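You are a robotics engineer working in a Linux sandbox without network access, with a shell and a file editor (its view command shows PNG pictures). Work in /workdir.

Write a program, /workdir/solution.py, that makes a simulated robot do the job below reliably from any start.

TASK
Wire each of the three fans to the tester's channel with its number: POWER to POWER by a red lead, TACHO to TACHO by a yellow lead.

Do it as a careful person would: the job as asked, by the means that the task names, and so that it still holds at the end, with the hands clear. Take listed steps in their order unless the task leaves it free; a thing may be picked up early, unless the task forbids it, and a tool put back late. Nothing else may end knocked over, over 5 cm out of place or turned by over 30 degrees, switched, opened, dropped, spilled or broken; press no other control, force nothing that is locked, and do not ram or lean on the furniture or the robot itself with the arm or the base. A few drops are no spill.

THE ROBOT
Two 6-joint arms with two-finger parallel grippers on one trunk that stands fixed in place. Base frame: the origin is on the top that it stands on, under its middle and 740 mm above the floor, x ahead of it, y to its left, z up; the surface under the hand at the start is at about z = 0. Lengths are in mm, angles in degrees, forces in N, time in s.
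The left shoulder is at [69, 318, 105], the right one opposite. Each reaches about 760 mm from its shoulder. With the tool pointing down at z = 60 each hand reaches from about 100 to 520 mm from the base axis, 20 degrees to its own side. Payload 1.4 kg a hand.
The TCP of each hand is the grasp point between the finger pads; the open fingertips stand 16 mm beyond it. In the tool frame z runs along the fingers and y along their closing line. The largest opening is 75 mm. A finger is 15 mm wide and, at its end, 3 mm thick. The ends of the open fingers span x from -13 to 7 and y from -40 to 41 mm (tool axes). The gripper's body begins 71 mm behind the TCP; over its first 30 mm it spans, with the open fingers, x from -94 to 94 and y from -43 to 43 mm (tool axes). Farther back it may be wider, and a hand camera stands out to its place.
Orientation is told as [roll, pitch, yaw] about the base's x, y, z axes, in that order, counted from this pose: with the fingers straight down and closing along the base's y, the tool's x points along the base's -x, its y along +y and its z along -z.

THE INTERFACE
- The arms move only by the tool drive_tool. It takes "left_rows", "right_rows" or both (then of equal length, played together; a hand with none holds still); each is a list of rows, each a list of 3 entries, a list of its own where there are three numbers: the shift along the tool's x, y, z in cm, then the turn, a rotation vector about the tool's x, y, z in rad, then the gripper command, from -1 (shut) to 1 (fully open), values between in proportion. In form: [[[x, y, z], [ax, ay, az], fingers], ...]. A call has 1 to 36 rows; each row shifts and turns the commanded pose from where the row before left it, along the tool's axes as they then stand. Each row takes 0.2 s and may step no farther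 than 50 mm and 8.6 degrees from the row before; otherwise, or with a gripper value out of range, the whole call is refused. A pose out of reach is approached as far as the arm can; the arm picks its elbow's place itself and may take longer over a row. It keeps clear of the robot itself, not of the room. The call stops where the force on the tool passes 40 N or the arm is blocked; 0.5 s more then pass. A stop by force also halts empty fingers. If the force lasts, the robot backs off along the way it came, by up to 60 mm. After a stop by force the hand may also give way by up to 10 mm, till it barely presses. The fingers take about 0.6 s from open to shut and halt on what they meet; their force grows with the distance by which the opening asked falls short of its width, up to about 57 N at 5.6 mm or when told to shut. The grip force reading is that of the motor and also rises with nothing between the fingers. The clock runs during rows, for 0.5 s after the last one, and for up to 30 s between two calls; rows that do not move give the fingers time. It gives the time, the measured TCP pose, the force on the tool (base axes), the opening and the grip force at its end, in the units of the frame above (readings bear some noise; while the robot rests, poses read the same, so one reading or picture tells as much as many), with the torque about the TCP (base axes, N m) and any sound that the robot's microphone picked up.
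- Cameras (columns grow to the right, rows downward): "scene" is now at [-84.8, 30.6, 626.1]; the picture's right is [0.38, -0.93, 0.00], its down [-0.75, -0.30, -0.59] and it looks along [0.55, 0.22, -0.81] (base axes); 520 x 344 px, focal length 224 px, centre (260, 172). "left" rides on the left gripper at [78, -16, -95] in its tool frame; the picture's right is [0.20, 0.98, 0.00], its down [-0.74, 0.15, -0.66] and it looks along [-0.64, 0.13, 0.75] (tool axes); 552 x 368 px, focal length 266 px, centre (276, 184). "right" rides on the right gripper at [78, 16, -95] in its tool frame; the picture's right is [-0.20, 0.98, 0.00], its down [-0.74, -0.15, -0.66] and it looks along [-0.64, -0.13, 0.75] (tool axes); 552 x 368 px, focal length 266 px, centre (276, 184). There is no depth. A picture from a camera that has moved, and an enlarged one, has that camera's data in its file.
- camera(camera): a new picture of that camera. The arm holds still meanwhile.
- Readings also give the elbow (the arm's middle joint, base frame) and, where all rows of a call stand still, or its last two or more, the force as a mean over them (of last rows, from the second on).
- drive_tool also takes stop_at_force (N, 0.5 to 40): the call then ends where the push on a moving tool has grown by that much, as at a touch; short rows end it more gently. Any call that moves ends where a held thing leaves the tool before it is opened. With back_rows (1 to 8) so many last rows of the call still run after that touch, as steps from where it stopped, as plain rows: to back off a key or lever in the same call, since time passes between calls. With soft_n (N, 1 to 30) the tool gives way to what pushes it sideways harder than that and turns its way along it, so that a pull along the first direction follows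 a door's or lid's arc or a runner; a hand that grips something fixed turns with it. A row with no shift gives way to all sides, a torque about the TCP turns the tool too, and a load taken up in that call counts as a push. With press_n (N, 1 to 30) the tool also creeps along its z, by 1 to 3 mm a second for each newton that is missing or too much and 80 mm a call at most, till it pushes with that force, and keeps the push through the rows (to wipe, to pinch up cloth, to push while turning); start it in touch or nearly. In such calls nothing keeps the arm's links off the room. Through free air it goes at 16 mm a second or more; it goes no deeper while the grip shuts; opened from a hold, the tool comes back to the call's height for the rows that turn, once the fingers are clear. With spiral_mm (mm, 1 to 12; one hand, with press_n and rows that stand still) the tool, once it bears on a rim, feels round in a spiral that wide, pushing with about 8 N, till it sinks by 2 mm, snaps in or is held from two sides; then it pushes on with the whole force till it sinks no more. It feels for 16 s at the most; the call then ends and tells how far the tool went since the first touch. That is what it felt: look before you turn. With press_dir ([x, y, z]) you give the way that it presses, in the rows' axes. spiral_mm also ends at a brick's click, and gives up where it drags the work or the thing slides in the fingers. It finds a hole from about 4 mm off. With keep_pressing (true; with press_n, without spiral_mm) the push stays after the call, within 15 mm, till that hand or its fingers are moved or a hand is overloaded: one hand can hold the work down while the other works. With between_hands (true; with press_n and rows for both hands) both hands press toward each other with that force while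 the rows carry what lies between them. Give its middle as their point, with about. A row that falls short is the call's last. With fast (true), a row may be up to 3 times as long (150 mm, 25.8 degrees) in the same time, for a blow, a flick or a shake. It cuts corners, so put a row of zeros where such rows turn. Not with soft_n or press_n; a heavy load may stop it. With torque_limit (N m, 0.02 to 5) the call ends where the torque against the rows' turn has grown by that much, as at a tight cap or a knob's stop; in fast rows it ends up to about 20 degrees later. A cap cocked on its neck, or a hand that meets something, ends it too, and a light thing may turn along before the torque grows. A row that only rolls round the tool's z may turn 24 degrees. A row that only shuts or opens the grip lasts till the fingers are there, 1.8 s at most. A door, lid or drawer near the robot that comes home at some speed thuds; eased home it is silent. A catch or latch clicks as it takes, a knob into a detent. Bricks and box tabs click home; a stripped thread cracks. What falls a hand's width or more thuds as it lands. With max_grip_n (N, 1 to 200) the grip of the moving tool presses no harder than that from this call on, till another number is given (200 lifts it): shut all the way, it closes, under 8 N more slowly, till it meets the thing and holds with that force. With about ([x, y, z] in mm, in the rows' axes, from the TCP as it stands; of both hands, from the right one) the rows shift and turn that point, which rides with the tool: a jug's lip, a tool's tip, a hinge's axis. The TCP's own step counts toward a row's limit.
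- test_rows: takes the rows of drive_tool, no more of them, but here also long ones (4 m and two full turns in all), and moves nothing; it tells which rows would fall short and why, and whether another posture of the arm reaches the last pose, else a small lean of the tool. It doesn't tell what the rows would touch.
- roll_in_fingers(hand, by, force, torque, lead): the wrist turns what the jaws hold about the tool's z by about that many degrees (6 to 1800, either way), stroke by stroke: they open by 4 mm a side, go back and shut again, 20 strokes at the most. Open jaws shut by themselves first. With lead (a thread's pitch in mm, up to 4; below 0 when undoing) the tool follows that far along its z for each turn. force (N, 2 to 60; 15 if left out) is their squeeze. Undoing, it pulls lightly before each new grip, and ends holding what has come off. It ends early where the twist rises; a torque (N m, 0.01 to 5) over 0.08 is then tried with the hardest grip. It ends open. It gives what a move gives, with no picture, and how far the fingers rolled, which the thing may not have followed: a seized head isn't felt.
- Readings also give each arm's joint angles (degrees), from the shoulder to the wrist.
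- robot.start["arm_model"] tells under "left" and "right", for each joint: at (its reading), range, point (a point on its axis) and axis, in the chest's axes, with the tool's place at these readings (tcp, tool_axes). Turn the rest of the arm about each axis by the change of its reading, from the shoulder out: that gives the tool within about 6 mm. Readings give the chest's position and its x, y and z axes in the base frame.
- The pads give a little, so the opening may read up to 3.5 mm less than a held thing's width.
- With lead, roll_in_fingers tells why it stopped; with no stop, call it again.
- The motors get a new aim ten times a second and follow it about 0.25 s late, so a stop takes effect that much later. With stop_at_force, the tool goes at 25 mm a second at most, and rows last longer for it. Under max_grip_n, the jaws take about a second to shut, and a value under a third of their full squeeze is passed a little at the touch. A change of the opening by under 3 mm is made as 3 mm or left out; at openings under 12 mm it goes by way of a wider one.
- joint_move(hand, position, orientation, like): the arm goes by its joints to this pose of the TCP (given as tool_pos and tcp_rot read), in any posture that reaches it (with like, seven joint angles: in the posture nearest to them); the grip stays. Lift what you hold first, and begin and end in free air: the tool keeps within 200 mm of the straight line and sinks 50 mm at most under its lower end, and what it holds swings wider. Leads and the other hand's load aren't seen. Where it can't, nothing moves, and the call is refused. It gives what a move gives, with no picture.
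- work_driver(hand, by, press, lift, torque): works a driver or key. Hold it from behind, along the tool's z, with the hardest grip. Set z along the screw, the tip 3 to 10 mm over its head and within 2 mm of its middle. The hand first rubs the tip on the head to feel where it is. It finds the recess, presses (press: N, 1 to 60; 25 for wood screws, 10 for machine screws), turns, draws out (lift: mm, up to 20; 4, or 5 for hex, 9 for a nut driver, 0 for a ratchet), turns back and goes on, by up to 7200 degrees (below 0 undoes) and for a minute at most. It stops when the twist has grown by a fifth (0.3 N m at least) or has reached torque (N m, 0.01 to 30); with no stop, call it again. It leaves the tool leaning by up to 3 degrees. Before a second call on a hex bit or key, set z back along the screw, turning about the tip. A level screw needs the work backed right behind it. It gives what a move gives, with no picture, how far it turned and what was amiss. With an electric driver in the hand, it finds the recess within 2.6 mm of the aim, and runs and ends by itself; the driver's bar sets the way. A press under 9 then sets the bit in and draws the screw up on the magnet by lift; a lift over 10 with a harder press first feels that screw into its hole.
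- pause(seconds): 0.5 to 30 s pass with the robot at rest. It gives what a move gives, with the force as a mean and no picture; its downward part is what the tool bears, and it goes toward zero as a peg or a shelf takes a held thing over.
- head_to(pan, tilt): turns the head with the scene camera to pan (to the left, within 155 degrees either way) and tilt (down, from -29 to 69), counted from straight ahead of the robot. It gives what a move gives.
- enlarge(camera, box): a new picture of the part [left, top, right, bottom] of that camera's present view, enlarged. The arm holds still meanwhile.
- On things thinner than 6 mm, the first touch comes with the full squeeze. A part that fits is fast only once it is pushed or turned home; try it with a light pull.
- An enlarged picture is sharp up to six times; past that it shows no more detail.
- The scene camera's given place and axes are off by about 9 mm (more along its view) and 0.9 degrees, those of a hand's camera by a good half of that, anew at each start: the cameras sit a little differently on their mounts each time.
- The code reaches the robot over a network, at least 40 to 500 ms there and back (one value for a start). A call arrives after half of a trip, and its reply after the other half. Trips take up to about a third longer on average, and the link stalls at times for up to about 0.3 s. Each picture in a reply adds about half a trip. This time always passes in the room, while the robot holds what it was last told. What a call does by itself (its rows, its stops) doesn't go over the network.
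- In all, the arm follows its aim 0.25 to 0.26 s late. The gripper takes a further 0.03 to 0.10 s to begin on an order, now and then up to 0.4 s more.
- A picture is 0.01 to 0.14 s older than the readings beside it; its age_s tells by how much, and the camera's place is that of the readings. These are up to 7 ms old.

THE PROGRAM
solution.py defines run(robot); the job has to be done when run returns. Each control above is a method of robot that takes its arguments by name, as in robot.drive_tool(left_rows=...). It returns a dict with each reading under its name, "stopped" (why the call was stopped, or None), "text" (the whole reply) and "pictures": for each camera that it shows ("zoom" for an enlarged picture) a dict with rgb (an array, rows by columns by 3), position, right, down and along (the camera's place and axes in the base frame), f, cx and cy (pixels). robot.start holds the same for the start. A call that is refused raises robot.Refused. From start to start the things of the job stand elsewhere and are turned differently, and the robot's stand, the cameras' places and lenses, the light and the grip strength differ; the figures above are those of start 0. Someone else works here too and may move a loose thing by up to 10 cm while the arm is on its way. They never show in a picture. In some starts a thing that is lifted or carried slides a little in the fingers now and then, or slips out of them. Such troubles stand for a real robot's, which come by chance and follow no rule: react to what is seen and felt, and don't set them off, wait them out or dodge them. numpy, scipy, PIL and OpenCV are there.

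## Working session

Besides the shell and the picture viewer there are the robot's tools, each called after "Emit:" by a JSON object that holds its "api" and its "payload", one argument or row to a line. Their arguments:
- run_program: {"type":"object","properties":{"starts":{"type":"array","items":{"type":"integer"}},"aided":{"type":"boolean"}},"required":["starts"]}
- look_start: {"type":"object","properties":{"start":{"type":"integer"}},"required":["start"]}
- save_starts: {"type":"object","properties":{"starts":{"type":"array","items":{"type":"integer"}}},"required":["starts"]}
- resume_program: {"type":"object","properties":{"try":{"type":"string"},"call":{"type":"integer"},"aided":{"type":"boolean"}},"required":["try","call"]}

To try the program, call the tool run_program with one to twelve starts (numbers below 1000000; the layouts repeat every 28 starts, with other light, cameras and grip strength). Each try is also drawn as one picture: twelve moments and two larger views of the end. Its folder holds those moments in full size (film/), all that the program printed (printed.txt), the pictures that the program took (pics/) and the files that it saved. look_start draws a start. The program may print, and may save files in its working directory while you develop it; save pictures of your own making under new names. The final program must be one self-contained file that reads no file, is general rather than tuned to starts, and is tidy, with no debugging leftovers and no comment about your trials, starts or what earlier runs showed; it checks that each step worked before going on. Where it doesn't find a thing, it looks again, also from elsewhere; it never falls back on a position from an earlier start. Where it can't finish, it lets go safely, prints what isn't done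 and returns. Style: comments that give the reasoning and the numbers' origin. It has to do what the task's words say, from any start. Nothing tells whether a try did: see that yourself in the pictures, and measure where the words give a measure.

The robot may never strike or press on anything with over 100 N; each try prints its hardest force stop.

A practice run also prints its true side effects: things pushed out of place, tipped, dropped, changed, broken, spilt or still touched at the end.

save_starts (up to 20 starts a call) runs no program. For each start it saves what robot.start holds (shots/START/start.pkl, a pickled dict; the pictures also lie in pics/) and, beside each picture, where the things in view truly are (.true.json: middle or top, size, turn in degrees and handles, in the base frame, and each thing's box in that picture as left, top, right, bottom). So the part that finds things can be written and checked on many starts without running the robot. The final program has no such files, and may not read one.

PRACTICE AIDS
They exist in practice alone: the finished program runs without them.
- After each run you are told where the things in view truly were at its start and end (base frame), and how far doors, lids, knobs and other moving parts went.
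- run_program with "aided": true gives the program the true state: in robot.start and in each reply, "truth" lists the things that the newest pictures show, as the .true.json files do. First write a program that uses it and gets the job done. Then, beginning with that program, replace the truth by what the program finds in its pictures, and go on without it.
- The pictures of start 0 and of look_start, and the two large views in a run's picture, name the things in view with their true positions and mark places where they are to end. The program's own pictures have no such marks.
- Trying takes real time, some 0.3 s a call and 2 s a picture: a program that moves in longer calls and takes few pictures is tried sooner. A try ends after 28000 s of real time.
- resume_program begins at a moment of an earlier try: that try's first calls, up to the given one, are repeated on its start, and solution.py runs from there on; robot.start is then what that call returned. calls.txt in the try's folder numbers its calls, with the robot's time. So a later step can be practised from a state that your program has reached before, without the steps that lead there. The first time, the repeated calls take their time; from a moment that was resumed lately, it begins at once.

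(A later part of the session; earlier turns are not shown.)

```bash
cd /workdir/dev; cat p4_skills.py; cat spy.py; cat e12.py; cat lib.py; cat snaps.py; cat ../ls.py
```

```text
GRIP_ON_PLUG = np.array([0.0, 0.0, -20.0])
GRIP_ON_TOOL = np.array([-3.0, 0.0, 9.0])
PICK_OPENING = 30.0
BEST_TILT = -28
WALL_X = STATION_BOXES[0, 1, 0]


class Plug:
    def __init__(self, colour, pose):
        self.colour, self.pose = colour, pose

    @property
    def p(self):
        return self.pose([0, 0, -BODY_LENGTH / 2])

    def __repr__(self):
        return f"{self.colour[0]}{self.p.round().astype(int)}@{heading(self.pose.R[:, 2]):.0f}"


def see_plugs(view):
    found = []
    for colour in PIN:
        for score, guess in spot_plugs(view, colour):
            pose, quality = refine_plug(view, colour, guess, [8, 8, 0.5, 0.5, 0.5, 15])
            plug = Plug(colour, pose)
            sight = np.linspace(plug.p + 5 * Z, view.pose.p, 60)
            if quality > 0.62 and score > 1.1 and box_distance(sight, STATION_BOXES).min() > -3:
                found.append(plug)
    return found


def grasp_pose(plug, axes):
    tips = np.array([[x, y * (PICK_OPENING / 2 + 2), z] for x, z in ((4, 16), (-11, 9)) for y in (-1, 1)])
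    pose = Pose(plug.pose(GRIP_ON_PLUG) - axes @ GRIP_ON_TOOL, axes)
    floor = plug.pose(GRIP_ON_PLUG)[2] - BODY_WIDTH / 2
    return pose.shifted(Z * (floor - pose(tips)[:, 2].min()))


def plan_grasp(arm, plug):
    """Returns cost, the tool's axes and whether the plug can be stood up from that grip."""
    options = []
    for turned in (0, 12, -12, 24, -24, 180, 168, -168, 156, -156):
        skew = min(abs(turned), 180 - abs(turned))
        for tilt in (-28, -20, -10, 0, 10, 20, 30, 40):
            for lean in (0, 10, -10, 20, -20, 30, -30):
                usable = abs(turned) < 90 and tilt <= 10 and abs(lean) <= 20
                cost = 60 * (not usable) + skew ** 2 / 20 + lean ** 2 / 12 + (tilt - BEST_TILT) ** 2 / 50
                options.append((cost, turned, tilt, lean, usable))
    best = (np.inf, None, False)
    for cost, turned, tilt, lean, usable in sorted(options):
        if cost > best[0]:
            break
        axes = turn(Z * (heading(plug.pose.R[:, 2]) + 180 + turned)) @ turn(X * lean) @ tool_axes(0, tilt)
        pose = grasp_pose(plug, axes)
        q, above = arm.joints_for(pose), arm.joints_for(pose.shifted(45 * Z))
        room = min(slack(q), slack(above))
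        if room < 3:
            continue
        clearance = arm.clearance(q, PICK_OPENING)
        if clearance > 0:
            cost += 3 * max(10 - room, 0) + 5 * max(8 - clearance, 0)
            best = min(best, (cost, axes, usable), key=lambda c: c[0])
    return best


def relocate(arm, plug):
    view = arm.look(plug.p, 130)
    guesses = [pose for _, pose in spot_plugs(view, plug.colour, plug.p[2])]
    near = [pose for pose in guesses if np.linalg.norm(pose.p - plug.pose.p) < 22 and pose.R[:, 2] @ plug.pose.R[:, 2] > 0.8]
    for guess in sorted(near, key=lambda pose: np.linalg.norm(pose.p - plug.pose.p)) + [plug.pose]:
        pose, quality = refine_plug(view, plug.colour, guess, [8, 8, 5, 4, 4, 15])
        if quality > 0.6:
            plug.pose = pose
            return
    raise Trouble(f"the {plug.colour} plug isn't where it was seen")


def measure_hold(arm, colour, pitch_sigma):
    view = arm.look(arm.here(arm.held([0, 0, -14])), 75)
    view.pose = arm.mount
    turns = (0, 15, -12) if pitch_sigma > 5 else (0,)
    fits = [held_plug(view, colour, arm.held.nudged(np.r_[0 * Z, Y * by]), pitch_sigma) for by in turns]
    hold, quality = max(fits, key=lambda fit: fit[1])
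    note("hold", hold.p.round(1), round(pitch_of(hold)), round(quality, 2))
    if quality > 0.65:
        arm.held = hold
    return quality > 0.65


def pick(arm, plug):
    _, axes, usable = plan_grasp(arm, plug)
    if axes is None:
        raise Trouble(f"no way to grip the {plug.colour} plug")
    note("grasp", plug, heading(-axes[:, 0]), np.degrees(axes[2, :2]).round(), usable)
    arm.opening = PICK_OPENING
    arm.travel(grasp_pose(plug, axes).shifted(50 * Z))
    direction = heading(plug.pose.R[:, 2])
    for height in (22, 22, -3):
        relocate(arm, plug)
        turned = turn(Z * (heading(plug.pose.R[:, 2]) - direction)) @ axes
        goal = grasp_pose(plug, turned).shifted(height * Z)
        arm.correct(goal, step=8)
    arm.grip(0, force=20)
    along = unit((turned.T @ plug.pose.R[:, 2]) * [1, 0, 1])
    arm.held = Pose(GRIP_ON_TOOL - along * GRIP_ON_PLUG[2], np.array([np.cross(Y, along), Y, along]).T)
    arm.go(arm.target.shifted(45 * Z), step=12)
    if not 11 < arm.reading("width") < 16:
        raise Trouble(f"missed the {plug.colour} plug")
    measure_hold(arm, plug.colour, 2)
    return usable


def pitch_of(hold):
    return np.degrees(np.arctan2(hold.R[0, 2], hold.R[2, 2]))


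def stand_up(arm, colour, side):
    pitch, tip = pitch_of(arm.held), arm.held(Z * PIN[colour])
    first, last = tool_axes(0, np.clip(pitch - 35, 15, 35)), tool_axes(0, -1)
    site = np.array([WALL_X, side * 138, 0])
    start = Pose(site + [4, 0, 15] - first @ tip, first)
    end = Pose(site + [0, 0, 37] - last @ FINGERTIP, last)
    arm.travel(start.shifted([5, side * 90, 40]), 0.6)
    arm.travel(start.shifted([5, 0, 40]), 0.6)
    arm.orient()
    arm.correct(start.shifted(3 * X), step=8)
    arm.grip(0, force=2)
    way = start.offset_to(end)
    for _ in range(12):
        done = start.offset_to(arm.here)[0] / way[0]
        goal = start.nudged(way * min(done + 0.45, 1))
        arm.correct(goal.shifted(-3 * X), step=4)
        short, lag = arm.here.offset_to(end), arm.target.offset_to(arm.here)
        if (short[0] > -1.5 and short[4] < 2) or lag[0] > 50:
            break
    note("push", _, short[[0, 2, 4]].round(0), lag[[0, 2, 4]].round(0), arm.reading("wrist_force")[0])
    arm.grip(0, force=60)
    arm.go(arm.here.shifted(8 * X), Pose(arm.here.p + [22, 0, 45], tool_axes(0, 20)), step=8)
    arm.held = Pose([-1, 0, 30], turn(Y * 25))
    return measure_hold(arm, colour, 15)


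def lay_down(arm, place, yaw):
    pitch = pitch_of(arm.held)
    axes = tool_axes(yaw, np.clip(pitch - 90 * np.sign(pitch), -28, 35))
    lowest = (np.vstack([arm.held(BODY_SHAPE), arm.held([[0, 0, 14]]), [FINGERTIP]]) @ axes.T)[:, 2].min()
    pose = Pose(np.r_[place, 2 - lowest], axes)
    arm.travel(pose.shifted(35 * Z), 0.6)
    arm.correct(pose, step=8)
    arm.grip(PICK_OPENING)
    left = arm.here @ arm.held
    arm.held = None
    arm.go(arm.target.shifted(50 * Z), step=12)
    return lying(np.r_[left.p[:2], BODY_WIDTH / 2], heading(left.R[:, 2]))


def insertion_pose(arm, jack, yaw, gap):
    return Pose(JACKS[jack] + Z * (PIN[jack[2]] + gap), tool_axes(yaw)) @ arm.held.inverse()


def plan_insertion(arm, jack):
    def worth(yaw):
        postures = [arm.joints_for(insertion_pose(arm, jack, yaw, gap)) for gap in (-14, 30)]
        return min(min(map(slack, postures)), 12) + min(arm.clearance(postures[0]), 14) - abs(yaw) / 15

    return max(range(-90, 91, 10), key=worth)


def insert(arm, jack):
    colour = jack[2]
    yaw = plan_insertion(arm, jack)
    arm.travel(insertion_pose(arm, jack, yaw, 30), 0.6)
    for attempt in range(3):
        arm.orient()
        arm.correct(insertion_pose(arm, jack, yaw, 16))
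        measure_hold(arm, colour, 3)
        for gap in (6, 3, 3, 3, 3, 3, 3):
            _, rim = arm.orient(12)
            tip = (arm.here @ arm.held)(Z * PIN[colour]) - JACKS[jack]
            lean = np.degrees(np.linalg.norm((arm.here @ arm.held).R[:2, 2]))
            if np.linalg.norm(tip[:2]) < 0.8 and lean < 1.5 and tip[2] < 6:
                break
            arm.correct(insertion_pose(arm, jack, yaw, gap))
        note("tip", tip.round(1), round(lean, 1), rim, "yaw", yaw)
        arm.rig.sounds.clear()
        arm.drive([arm.aim] * 10, press_n=25, press_dir=arm.held.R[:, 2].tolist(), spiral_mm=4)
        arm.aim = arm.read
        arm.orient(12)
        note("pressed", ((arm.here @ arm.held)(Z * PIN[colour]) - JACKS[jack]).round(1), arm.rig.sounds)
        if "snap" in arm.rig.sounds:
            break
        arm.go(arm.here.shifted(30 * Z), step=5)
    else:
        raise Trouble(f"the plug doesn't go into {jack}")
    arm.grip(26)
    arm.held = None
    arm.rig.seated.add(jack)
    back = unit(arm.here.R[:, 0] * [1, 1, 0])
    arm.go(arm.target.shifted(12 * back + 25 * Z), arm.target.shifted(45 * back + 70 * Z), step=12)


def survey(arm, points):
    weights, plugs = np.ones(len(points)), []
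    arm.opening = FULL_OPENING
    for _ in range(3):
        pose, seen = viewpoint(arm, points, weights)
        arm.travel(pose)
        view, _ = arm.orient()
        for plug in see_plugs(view):
            if all(np.linalg.norm(plug.p - other.p) > 15 or plug.colour != other.colour for other in plugs):
                plugs.append(plug)
        weights = weights * (1 - seen) ** 2 + 1e-3
    return plugs


import pickle as _pickle, time as _time
class Spy:
    "development only: logs calls and pictures"
    def __init__(s,robot):
        s._r=robot; s.start=robot.start; s.Refused=robot.Refused; s.log=[]; s.n=0; s.last=robot.start; s.quiet=False
    def __getattr__(s,name):
        f=getattr(s._r,name)
        def call(**kw):
            o=f(**kw); s.n+=1
            if o.get('pictures'):
                for k,p in o['pictures'].items():
                    p=dict(p); p.update(cam=kw.get('camera',k),truth=o.get('truth'),n=s.n,r={k:v for k,v in s.last.items() if k not in('pictures','text','arm_model','truth')})
                    s.log.append(p)
                    if s.quiet is None: print(f'  [{s.n}] pic {len(s.log)-1} {p["cam"]}')
            if 'left_tool_pos' in o:
                s.last=o
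                h='right' if 'right_rows' in kw or kw.get('hand')=='right' else 'left'
                extra=[l for l in o['text'].split('\n') if l.split(':')[0] not in o and l.strip()]+[f'{k}={o[k]}' for k in o if k not in s.start and k!='truth' and 'allow' not in k and not k.startswith('stopped') and 'mean' not in k]
                if not s.quiet or [e for e in extra if "went since" not in e and "heard" not in e] or o["stopped"]: print(f'  [{s.n}] {name[:5]} {h[0]} t{o["clock"]} {o[h+"_tool_pos"]} {o[h+"_tcp_rot"]} F{o[h+"_wrist_force"]} w{o[h+"_width"]} g{o[h+"_grip_force"]}',{k:v for k,v in kw.items() if 'rows' not in k and k!='press_dir'} or '',o['stopped'] or '',extra or '')
            return o
        return call
    def save(s): _pickle.dump(s.log,open('log.pkl','wb'))
    def plugs(s,near=None,r=60):
        T=s.log[-1]['truth'] or []
        return [(t['name'][0],t['centre'],t.get('yaw'),t.get('tilt')) for t in T if 'plug' in t['name'] and (near is None or np.linalg.norm(np.array(t['centre'])-near)<r)]
def note(*a): print(f'[{SPY.n}]',*[round(float(x),1) if isinstance(x,(float,np.floating)) and abs(x)>2 else x for x in a])
def snapshot(arm,point=None,span=250):
    "scene zoom"
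    rig=arm.rig; p=SPY.start['pictures'].get('scene') or SCENE[0]; lens=View(p,picture_pose(p))
    pt=arm.station()(arm.here.p if point is None else point)
    rig.picture('scene',lens,pt,span)
def opening(robot):
    global SPY
    SPY=spy=Spy(robot); spy.quiet=True; rig=Rig(spy); np.set_printoptions(suppress=True)
    p=robot.start['pictures']['scene']; score,rig.station=find_station(View(p,picture_pose(p)))
    for a in rig.arms.values(): a.through([a.joints-[0,15,0,0,0,0]])
    near,far=sorted(rig.arms.values(),key=lambda a:np.linalg.norm(a.base))
    far.fold(); near.calibrate()
    pose,seen=viewpoint(near,np.array(list(JACKS.values())),np.ones(12)); near.travel(pose); near.orient(45)
    return spy,rig,near
def true_plug(arm,colour):
    T=[t for t in (SPY.log[-1]['truth'] or []) if t['name']==colour+' plug']
    if not T: return None
    S=arm.station().inverse(); t=min(T,key=lambda t:np.linalg.norm(S(t['centre'])-arm.here.p))
    return S(t['centre']).round(0),t['tilt']
def run(robot):
    spy,rig,arm=opening(robot)
    try:
        side=1; ch,colour=2,'red'
        plugs=survey(arm,beside_station(side)); note(plugs)
        mine=sorted([p for p in plugs if p.colour==colour and p.p[1]*side>0],key=lambda p:p.p[0])[:2]
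        others=[p for p in plugs if p not in mine]
        plug=min(mine,key=lambda p:plan_grasp(arm,p)[0])
        for row in ('fan','tester'):
            pick(arm,plug); stand_up(arm,colour,side); snapshot(arm,[60,100,30],600)
            insert(arm,(row,ch,colour)); 
            plugs=survey(arm,beside_station(side)); note(plugs); snapshot(arm,[60,100,30],600)
            if row=='fan': plug=max([p for p in plugs if p.colour==colour],key=lambda p:min(np.linalg.norm(p.p-o.p) for o in others if o.colour==colour))
    except Trouble as t: print('TROUBLE',t)
    finally: spy.save()
import glob,pickle,time,sys
for _f in sorted(glob.glob('/workdir/dev/p[0-9]_*.py')): exec(compile(open(_f).read(),_f,'exec'))
def log(n,s='*'):
    L=pickle.load(open(glob.glob(f'/workdir/runs/{n:03d}_start{s}')[0]+'/log.pkl','rb'))
    for p in L:
        if p['rgb'].ndim==1: p['rgb']=cv2.imdecode(p['rgb'],1)
    return L
def tool_of(p,h=None):
    r=p['r']; h=h or p['cam']; return Pose(r[h+'_tool_pos'],Rotation.from_euler('xyz',r[h+'_tcp_rot'],degrees=True).as_matrix()@DOWN)
np.set_printoptions(suppress=True,linewidth=200)
def draw_boxes(im,v,k=1.0,col=(0,255,255)):
    for lo,hi in STATION_BOXES:
        c=np.array([[lo[0],lo[1],hi[2]],[hi[0],lo[1],hi[2]],[hi[0],hi[1],hi[2]],[lo[0],hi[1],hi[2]]])
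        pts=np.vstack([np.linspace(a,b,30) for a,b in zip(c,np.roll(c,-1,0))])
        ok=(pts-v.pose.p)@v.pose.R[:,2]>20
        uv=(v.project(pts)+.5)*k-.5
        for i in range(len(uv)-1):
            if ok[i] and ok[i+1]: cv2.line(im,tuple(map(int,uv[i]*16)),tuple(map(int,uv[i+1]*16)),col,1,cv2.LINE_AA,4)
    for j in JACKS.values():
        if (j-v.pose.p)@v.pose.R[:,2]>20: cv2.polylines(im,[(((v.project(j+SPOKES*DISC_RADIUS)+.5)*k-.5)*16).astype(np.int32)],True,col,1,cv2.LINE_AA,4)
exec(open('/workdir/dev/lib.py').read())
import os
n=int(sys.argv[1]); cols=int(sys.argv[2]); sc=float(sys.argv[3]); ims=[]
starts=sys.argv[4].split(',') if len(sys.argv)>4 else sorted(int(d.split('start')[1]) for d in glob.glob(f'/workdir/runs/{n:03d}_start*'))
sel=sys.argv[5] if len(sys.argv)>5 else ':'
for s in starts:
    S=[(i,p) for i,p in enumerate(log(n,s)) if p['cam']=='scene']
    for i,p in eval('S['+sel+']'):
        im=cv2.resize(p['rgb'],(int(520*sc),int(344*sc)),interpolation=cv2.INTER_AREA); cv2.putText(im,f"s{s}:{i} [{p['n']}]",(3,14),0,.5,(255,255,255),1); ims.append(im)
while len(ims)%cols: ims.append(ims[0]*0)
cv2.imwrite('/workdir/view/a.png',np.vstack([np.hstack(ims[i:i+cols]) for i in range(0,len(ims),cols)])[...,::-1])
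import sys,glob,pickle,cv2,numpy as np
a=sys.argv[1].split('s'); d=glob.glob(f'/workdir/runs/{int(a[0]):03d}_start'+(a[1] if len(a)>1 else '*'))[0]
L=pickle.load(open(d+'/log.pkl','rb'))
idx=[]
for a in sys.argv[2].split(','):
    if ':' in a:
        p=[int(x) if x else None for x in a.split(':')]; idx+=list(range(len(L)))[slice(*p)]
    else: idx.append(int(a)%len(L))
cols=int(sys.argv[3]) if len(sys.argv)>3 else 3; sc=float(sys.argv[4]) if len(sys.argv)>4 else 1
w,h=int(552*sc),int(368*sc); W=np.zeros((h*((len(idx)+cols-1)//cols),w*cols,3),'u1')
for k,i in enumerate(idx):
    im=L[i]['rgb']
    if im.ndim==1: im=cv2.imdecode(im,1)
    s=min(w/im.shape[1],h/im.shape[0]); im=cv2.resize(im,(int(im.shape[1]*s),int(im.shape[0]*s)),interpolation=cv2.INTER_AREA if s<1 else cv2.INTER_CUBIC).copy()
    cv2.putText(im,f"{i} [{L[i].get('n')}]",(3,14),0,.5,(255,255,255),1)
    W[k//cols*h:k//cols*h+im.shape[0],k%cols*w:k%cols*w+im.shape[1]]=im
cv2.imwrite('/workdir/view/a.png',W[...,::-1]); print(len(L))
```

```bash
cd /workdir; ls; ls runs | tail -20; ls runs/021_start3; cat runs/021_start3/printed.txt | head -60; cat runs/021_start0/printed.txt | head -60; /usr/bin/env python3 dev/snaps.py 21 3 1
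```

```text
dev
ls.py
pics
runs
sheet.py
shots
solution.py
start0
topdown_truth.py
view
013_start0
014_start4
014_start8
015_start0
015_start11
015_start14
015_start17
015_start3
015_start8
016_start8
017_start0
018_start0
018_start3
019_start0
019_start3
020_start0
020_start3
021_start0
021_start3
021_start8
calls.txt
film
film.png
log.pkl
pics
printed.txt
solution.py
[15] [r[-78 225   7]@-86, r[-30 228   7]@-86, y[ 66 192   7]@-123, y[ 25 218   7]@-123, r[344 194   7]@-84]
[15] grasp r[-78 225   7]@-86 94.0 [20.  0.] True
[26] hold [14.9 -0.1 17.1] 69 0.74
[38] push 5 [-0.  7.  2.] [23. -1. -6.] 1.1
[41] hold [ 1.6 -0.  28.9] 34 0.92
[46] hold [ 1.6  0.  28.7] 33 0.91
[51] tip [-0.5 -0.3  1.4] 0.5 214 yaw 0
  [52] drive r t111.1 [404.4, -277.1, 82.2] [3.7, -37.9, -2.4] F[-0.5, 0.6, -0.1] w12.9 g58.1 {'press_n': 25, 'spiral_mm': 4} stopped in row 10 (right hand): it sank and bears again, or is held from two sides; the commanded pose is now the measured one ['the right tool went since the first touch=[-0.4, 0.3, -7.0]', 'heard=snap']
[53] pressed [  0.4  -0.2 -10.1] ['snap']
[61] [r[297 190   7]@-84, r[344 194   7]@-84, r[ 37 215   7]@137, y[ 55 195   7]@-118]
[62] grasp r[ 37 215   7]@137 -31.5 [10.  0.] True
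[72] hold [13.3 -0.2 17.5] 65 0.73
[85] push 7 [2. 3. 1.] [31. -8. -8.] 2.9
[88] hold [-0.9 -0.1 27. ] 24 0.91
[93] hold [ 0.5  0.  26.4] 26 0.9
[98] tip [0.5 0.3 3.8] 0.2 446 yaw 0
  [99] drive r t196.9 [266.8, -275.2, 79.7] [3.7, -30.5, -2.2] F[-1.2, 0.2, -1.5] w12.9 g57.7 {'press_n': 25, 'spiral_mm': 4} stopped in row 10 (right hand): it sank and bears again, or is held from two sides; the commanded pose is now the measured one ['the right tool went since the first touch=[-0.2, 0.2, -6.7]', 'heard=snap']
[100] pressed [  0.4  -0.1 -10.1] ['snap']
[110] [y[ 71 188   7]@-118, y[ 55 195   7]@-108, r[343 194   7]@-83, r[296 189   7]@-84]
[17] [r[240 255   7]@-55, r[-93 225   7]@-124, r[198 228   7]@-59, r[-54 198   7]@-124, y[136 262   7]@-110, y[ 88 284   7]@-110]
[17] grasp r[-93 225   7]@-124 56.0 [20.  0.] True
[28] hold [13.5  0.  17.4] 72 0.65
[40] push 6 [1. 8. 0.] [33. -9. -8.] 2.8
[43] hold [-1.1  0.1 29.4] 30 0.84
[48] hold [-0.6  0.1 28.3] 28 0.72
[51] tip [-0.5  0.2  4.3] 0.2 212 yaw 0
  [52] drive l t128.5 [405.1, 222.0, 70.0] [0.4, -29.2, 0.1] F[0.5, 0.5, -2.8] w13.0 g57.9 {'press_n': 25, 'spiral_mm': 4} stopped in row 10 (left hand): it sank and bears again, or is held from two sides; the commanded pose is now the measured one ['the left tool went since the first touch=[-1.0, 0.3, -7.2]', 'heard=snap']
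[53] pressed [-0.  -0.1 -9.7] ['snap']
[63] [r[240 255   7]@-56, r[198 228   7]@-59, r[ 62 112   7]@149, y[ 93 282   7]@-104, y[136 262   7]@-110]
[64] grasp r[ 62 112   7]@149 -19.1 [-10.   0.] True
TROUBLE the red plug isn't where it was seen
```

View /workdir/start0/pics/000_scene.png

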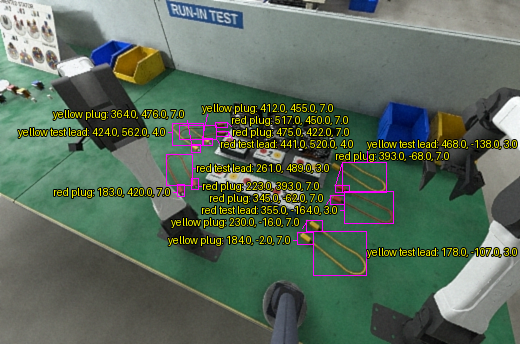

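View /workdir/view/a.png

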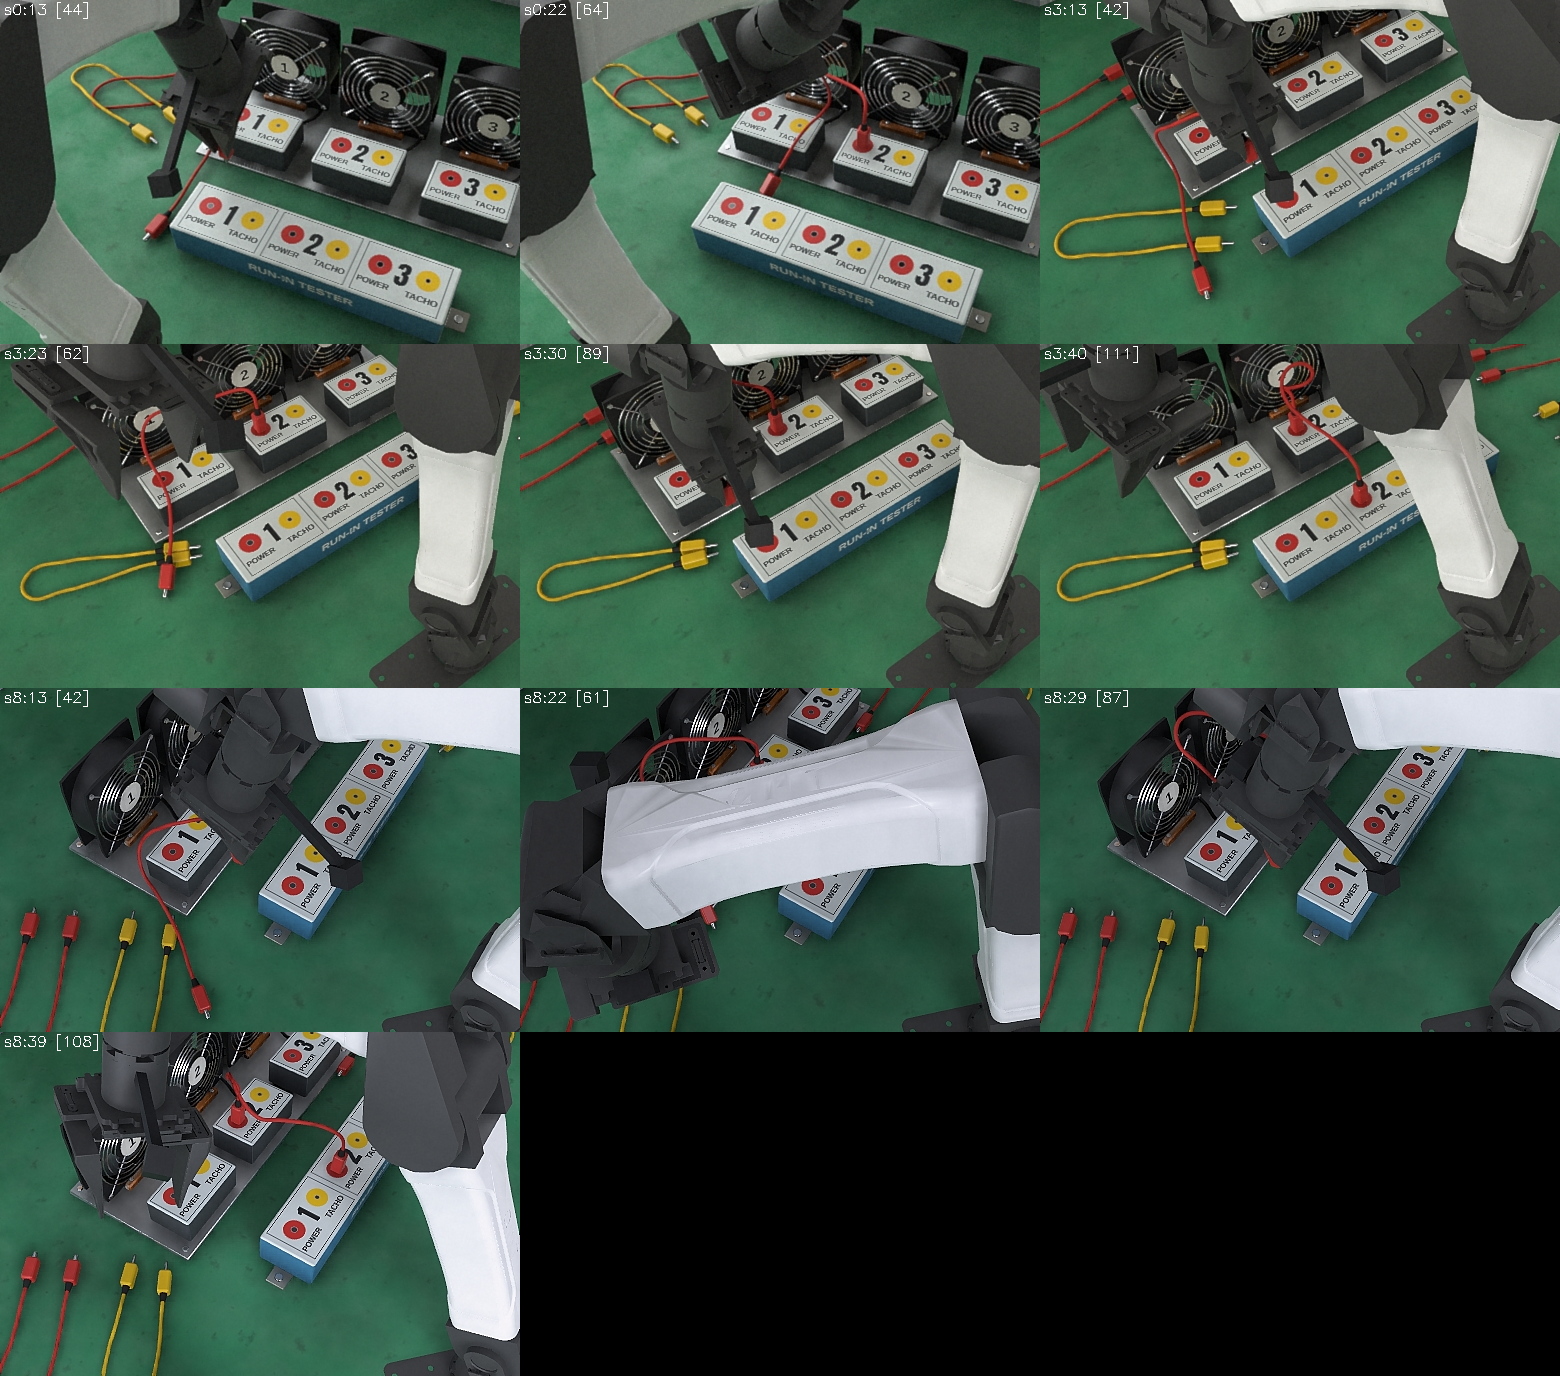

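```bash
cd /workdir; df -h . /tmp | cat; du -sh runs/021_start3/* ; ls runs/021_start3/pics | head -12; ls runs/021_start3/pics | wc -l; head -c 600 runs/021_start3/pics/$(ls runs/021_start3/pics | grep json | sed -n 5p); head -12 runs/021_start3/calls.txt | cut -c1-160; cat dev/t16.py; free -g
```

```text
Filesystem      Size  Used Avail Use% Mounted on
/dev/vda        252G  2.2G   79G   3% /
/dev/vda        252G  2.2G   79G   3% /
4.0K	runs/021_start3/calls.txt
2.5M	runs/021_start3/film
1.3M	runs/021_start3/film.png
24M	runs/021_start3/log.pkl
11M	runs/021_start3/pics
4.0K	runs/021_start3/printed.txt
44K	runs/021_start3/solution.py
000_left.json
000_left.png
000_right.json
000_right.png
000_scene.json
000_scene.png
001_left.json
001_left.png
002_right.json
002_right.png
009_zoom.json
009_zoom.png
88
{"position": [110.3, -611.5, 214.8], "right": [0.2067, 0.9782, -0.0213], "down": [0.7374, -0.1415, 0.6606], "along": [0.6431, -0.1523, -0.7505], "f": 266.3, "cx": 276.0, "cy": 184.0, "age_s": 0.022}1 0.1 s camera
2 0.3 s camera
3 2.6 s drive_tool
4 4.7 s drive_tool
5 9.5 s drive_tool
6 15.0 s drive_tool
7 15.1 s enlarge
8 20.4 s drive_tool
9 20.6 s camera
10 24.7 s drive_tool
11 24.9 s camera
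12 28.1 s drive_tool
exec(open('lib.py').read())
ims=[]
for s in (0,1,3,5,8,9,14,15,18,20,23,27):
    p=pickle.load(open(f'/workdir/shots/{s}/start.pkl','rb'))['pictures']['scene']; v=View(p,picture_pose(p)); _,ST=find_station(v)
    g=plane_grid((-300,-600),(600,600),0,3)[::-1,::-1]; im=sample(v.rgb,v.project(ST(g))).astype('u1').copy()
    for x in (100,200,300,400): cv2.line(im,(0,(600-x)//3),(400,(600-x)//3),(255,255,255) if x==300 else (120,120,120),1)
    cv2.putText(im,str(s),(3,14),0,.5,(255,255,255),1); ims.append(im)
cv2.imwrite('/workdir/view/a.png',np.vstack([np.hstack(ims[i:i+4]) for i in range(0,12,4)])[...,::-1])
               total        used        free      shared  buff/cache   available
Mem:               3           0           3           0           0           3
Swap:              0           0           0
```

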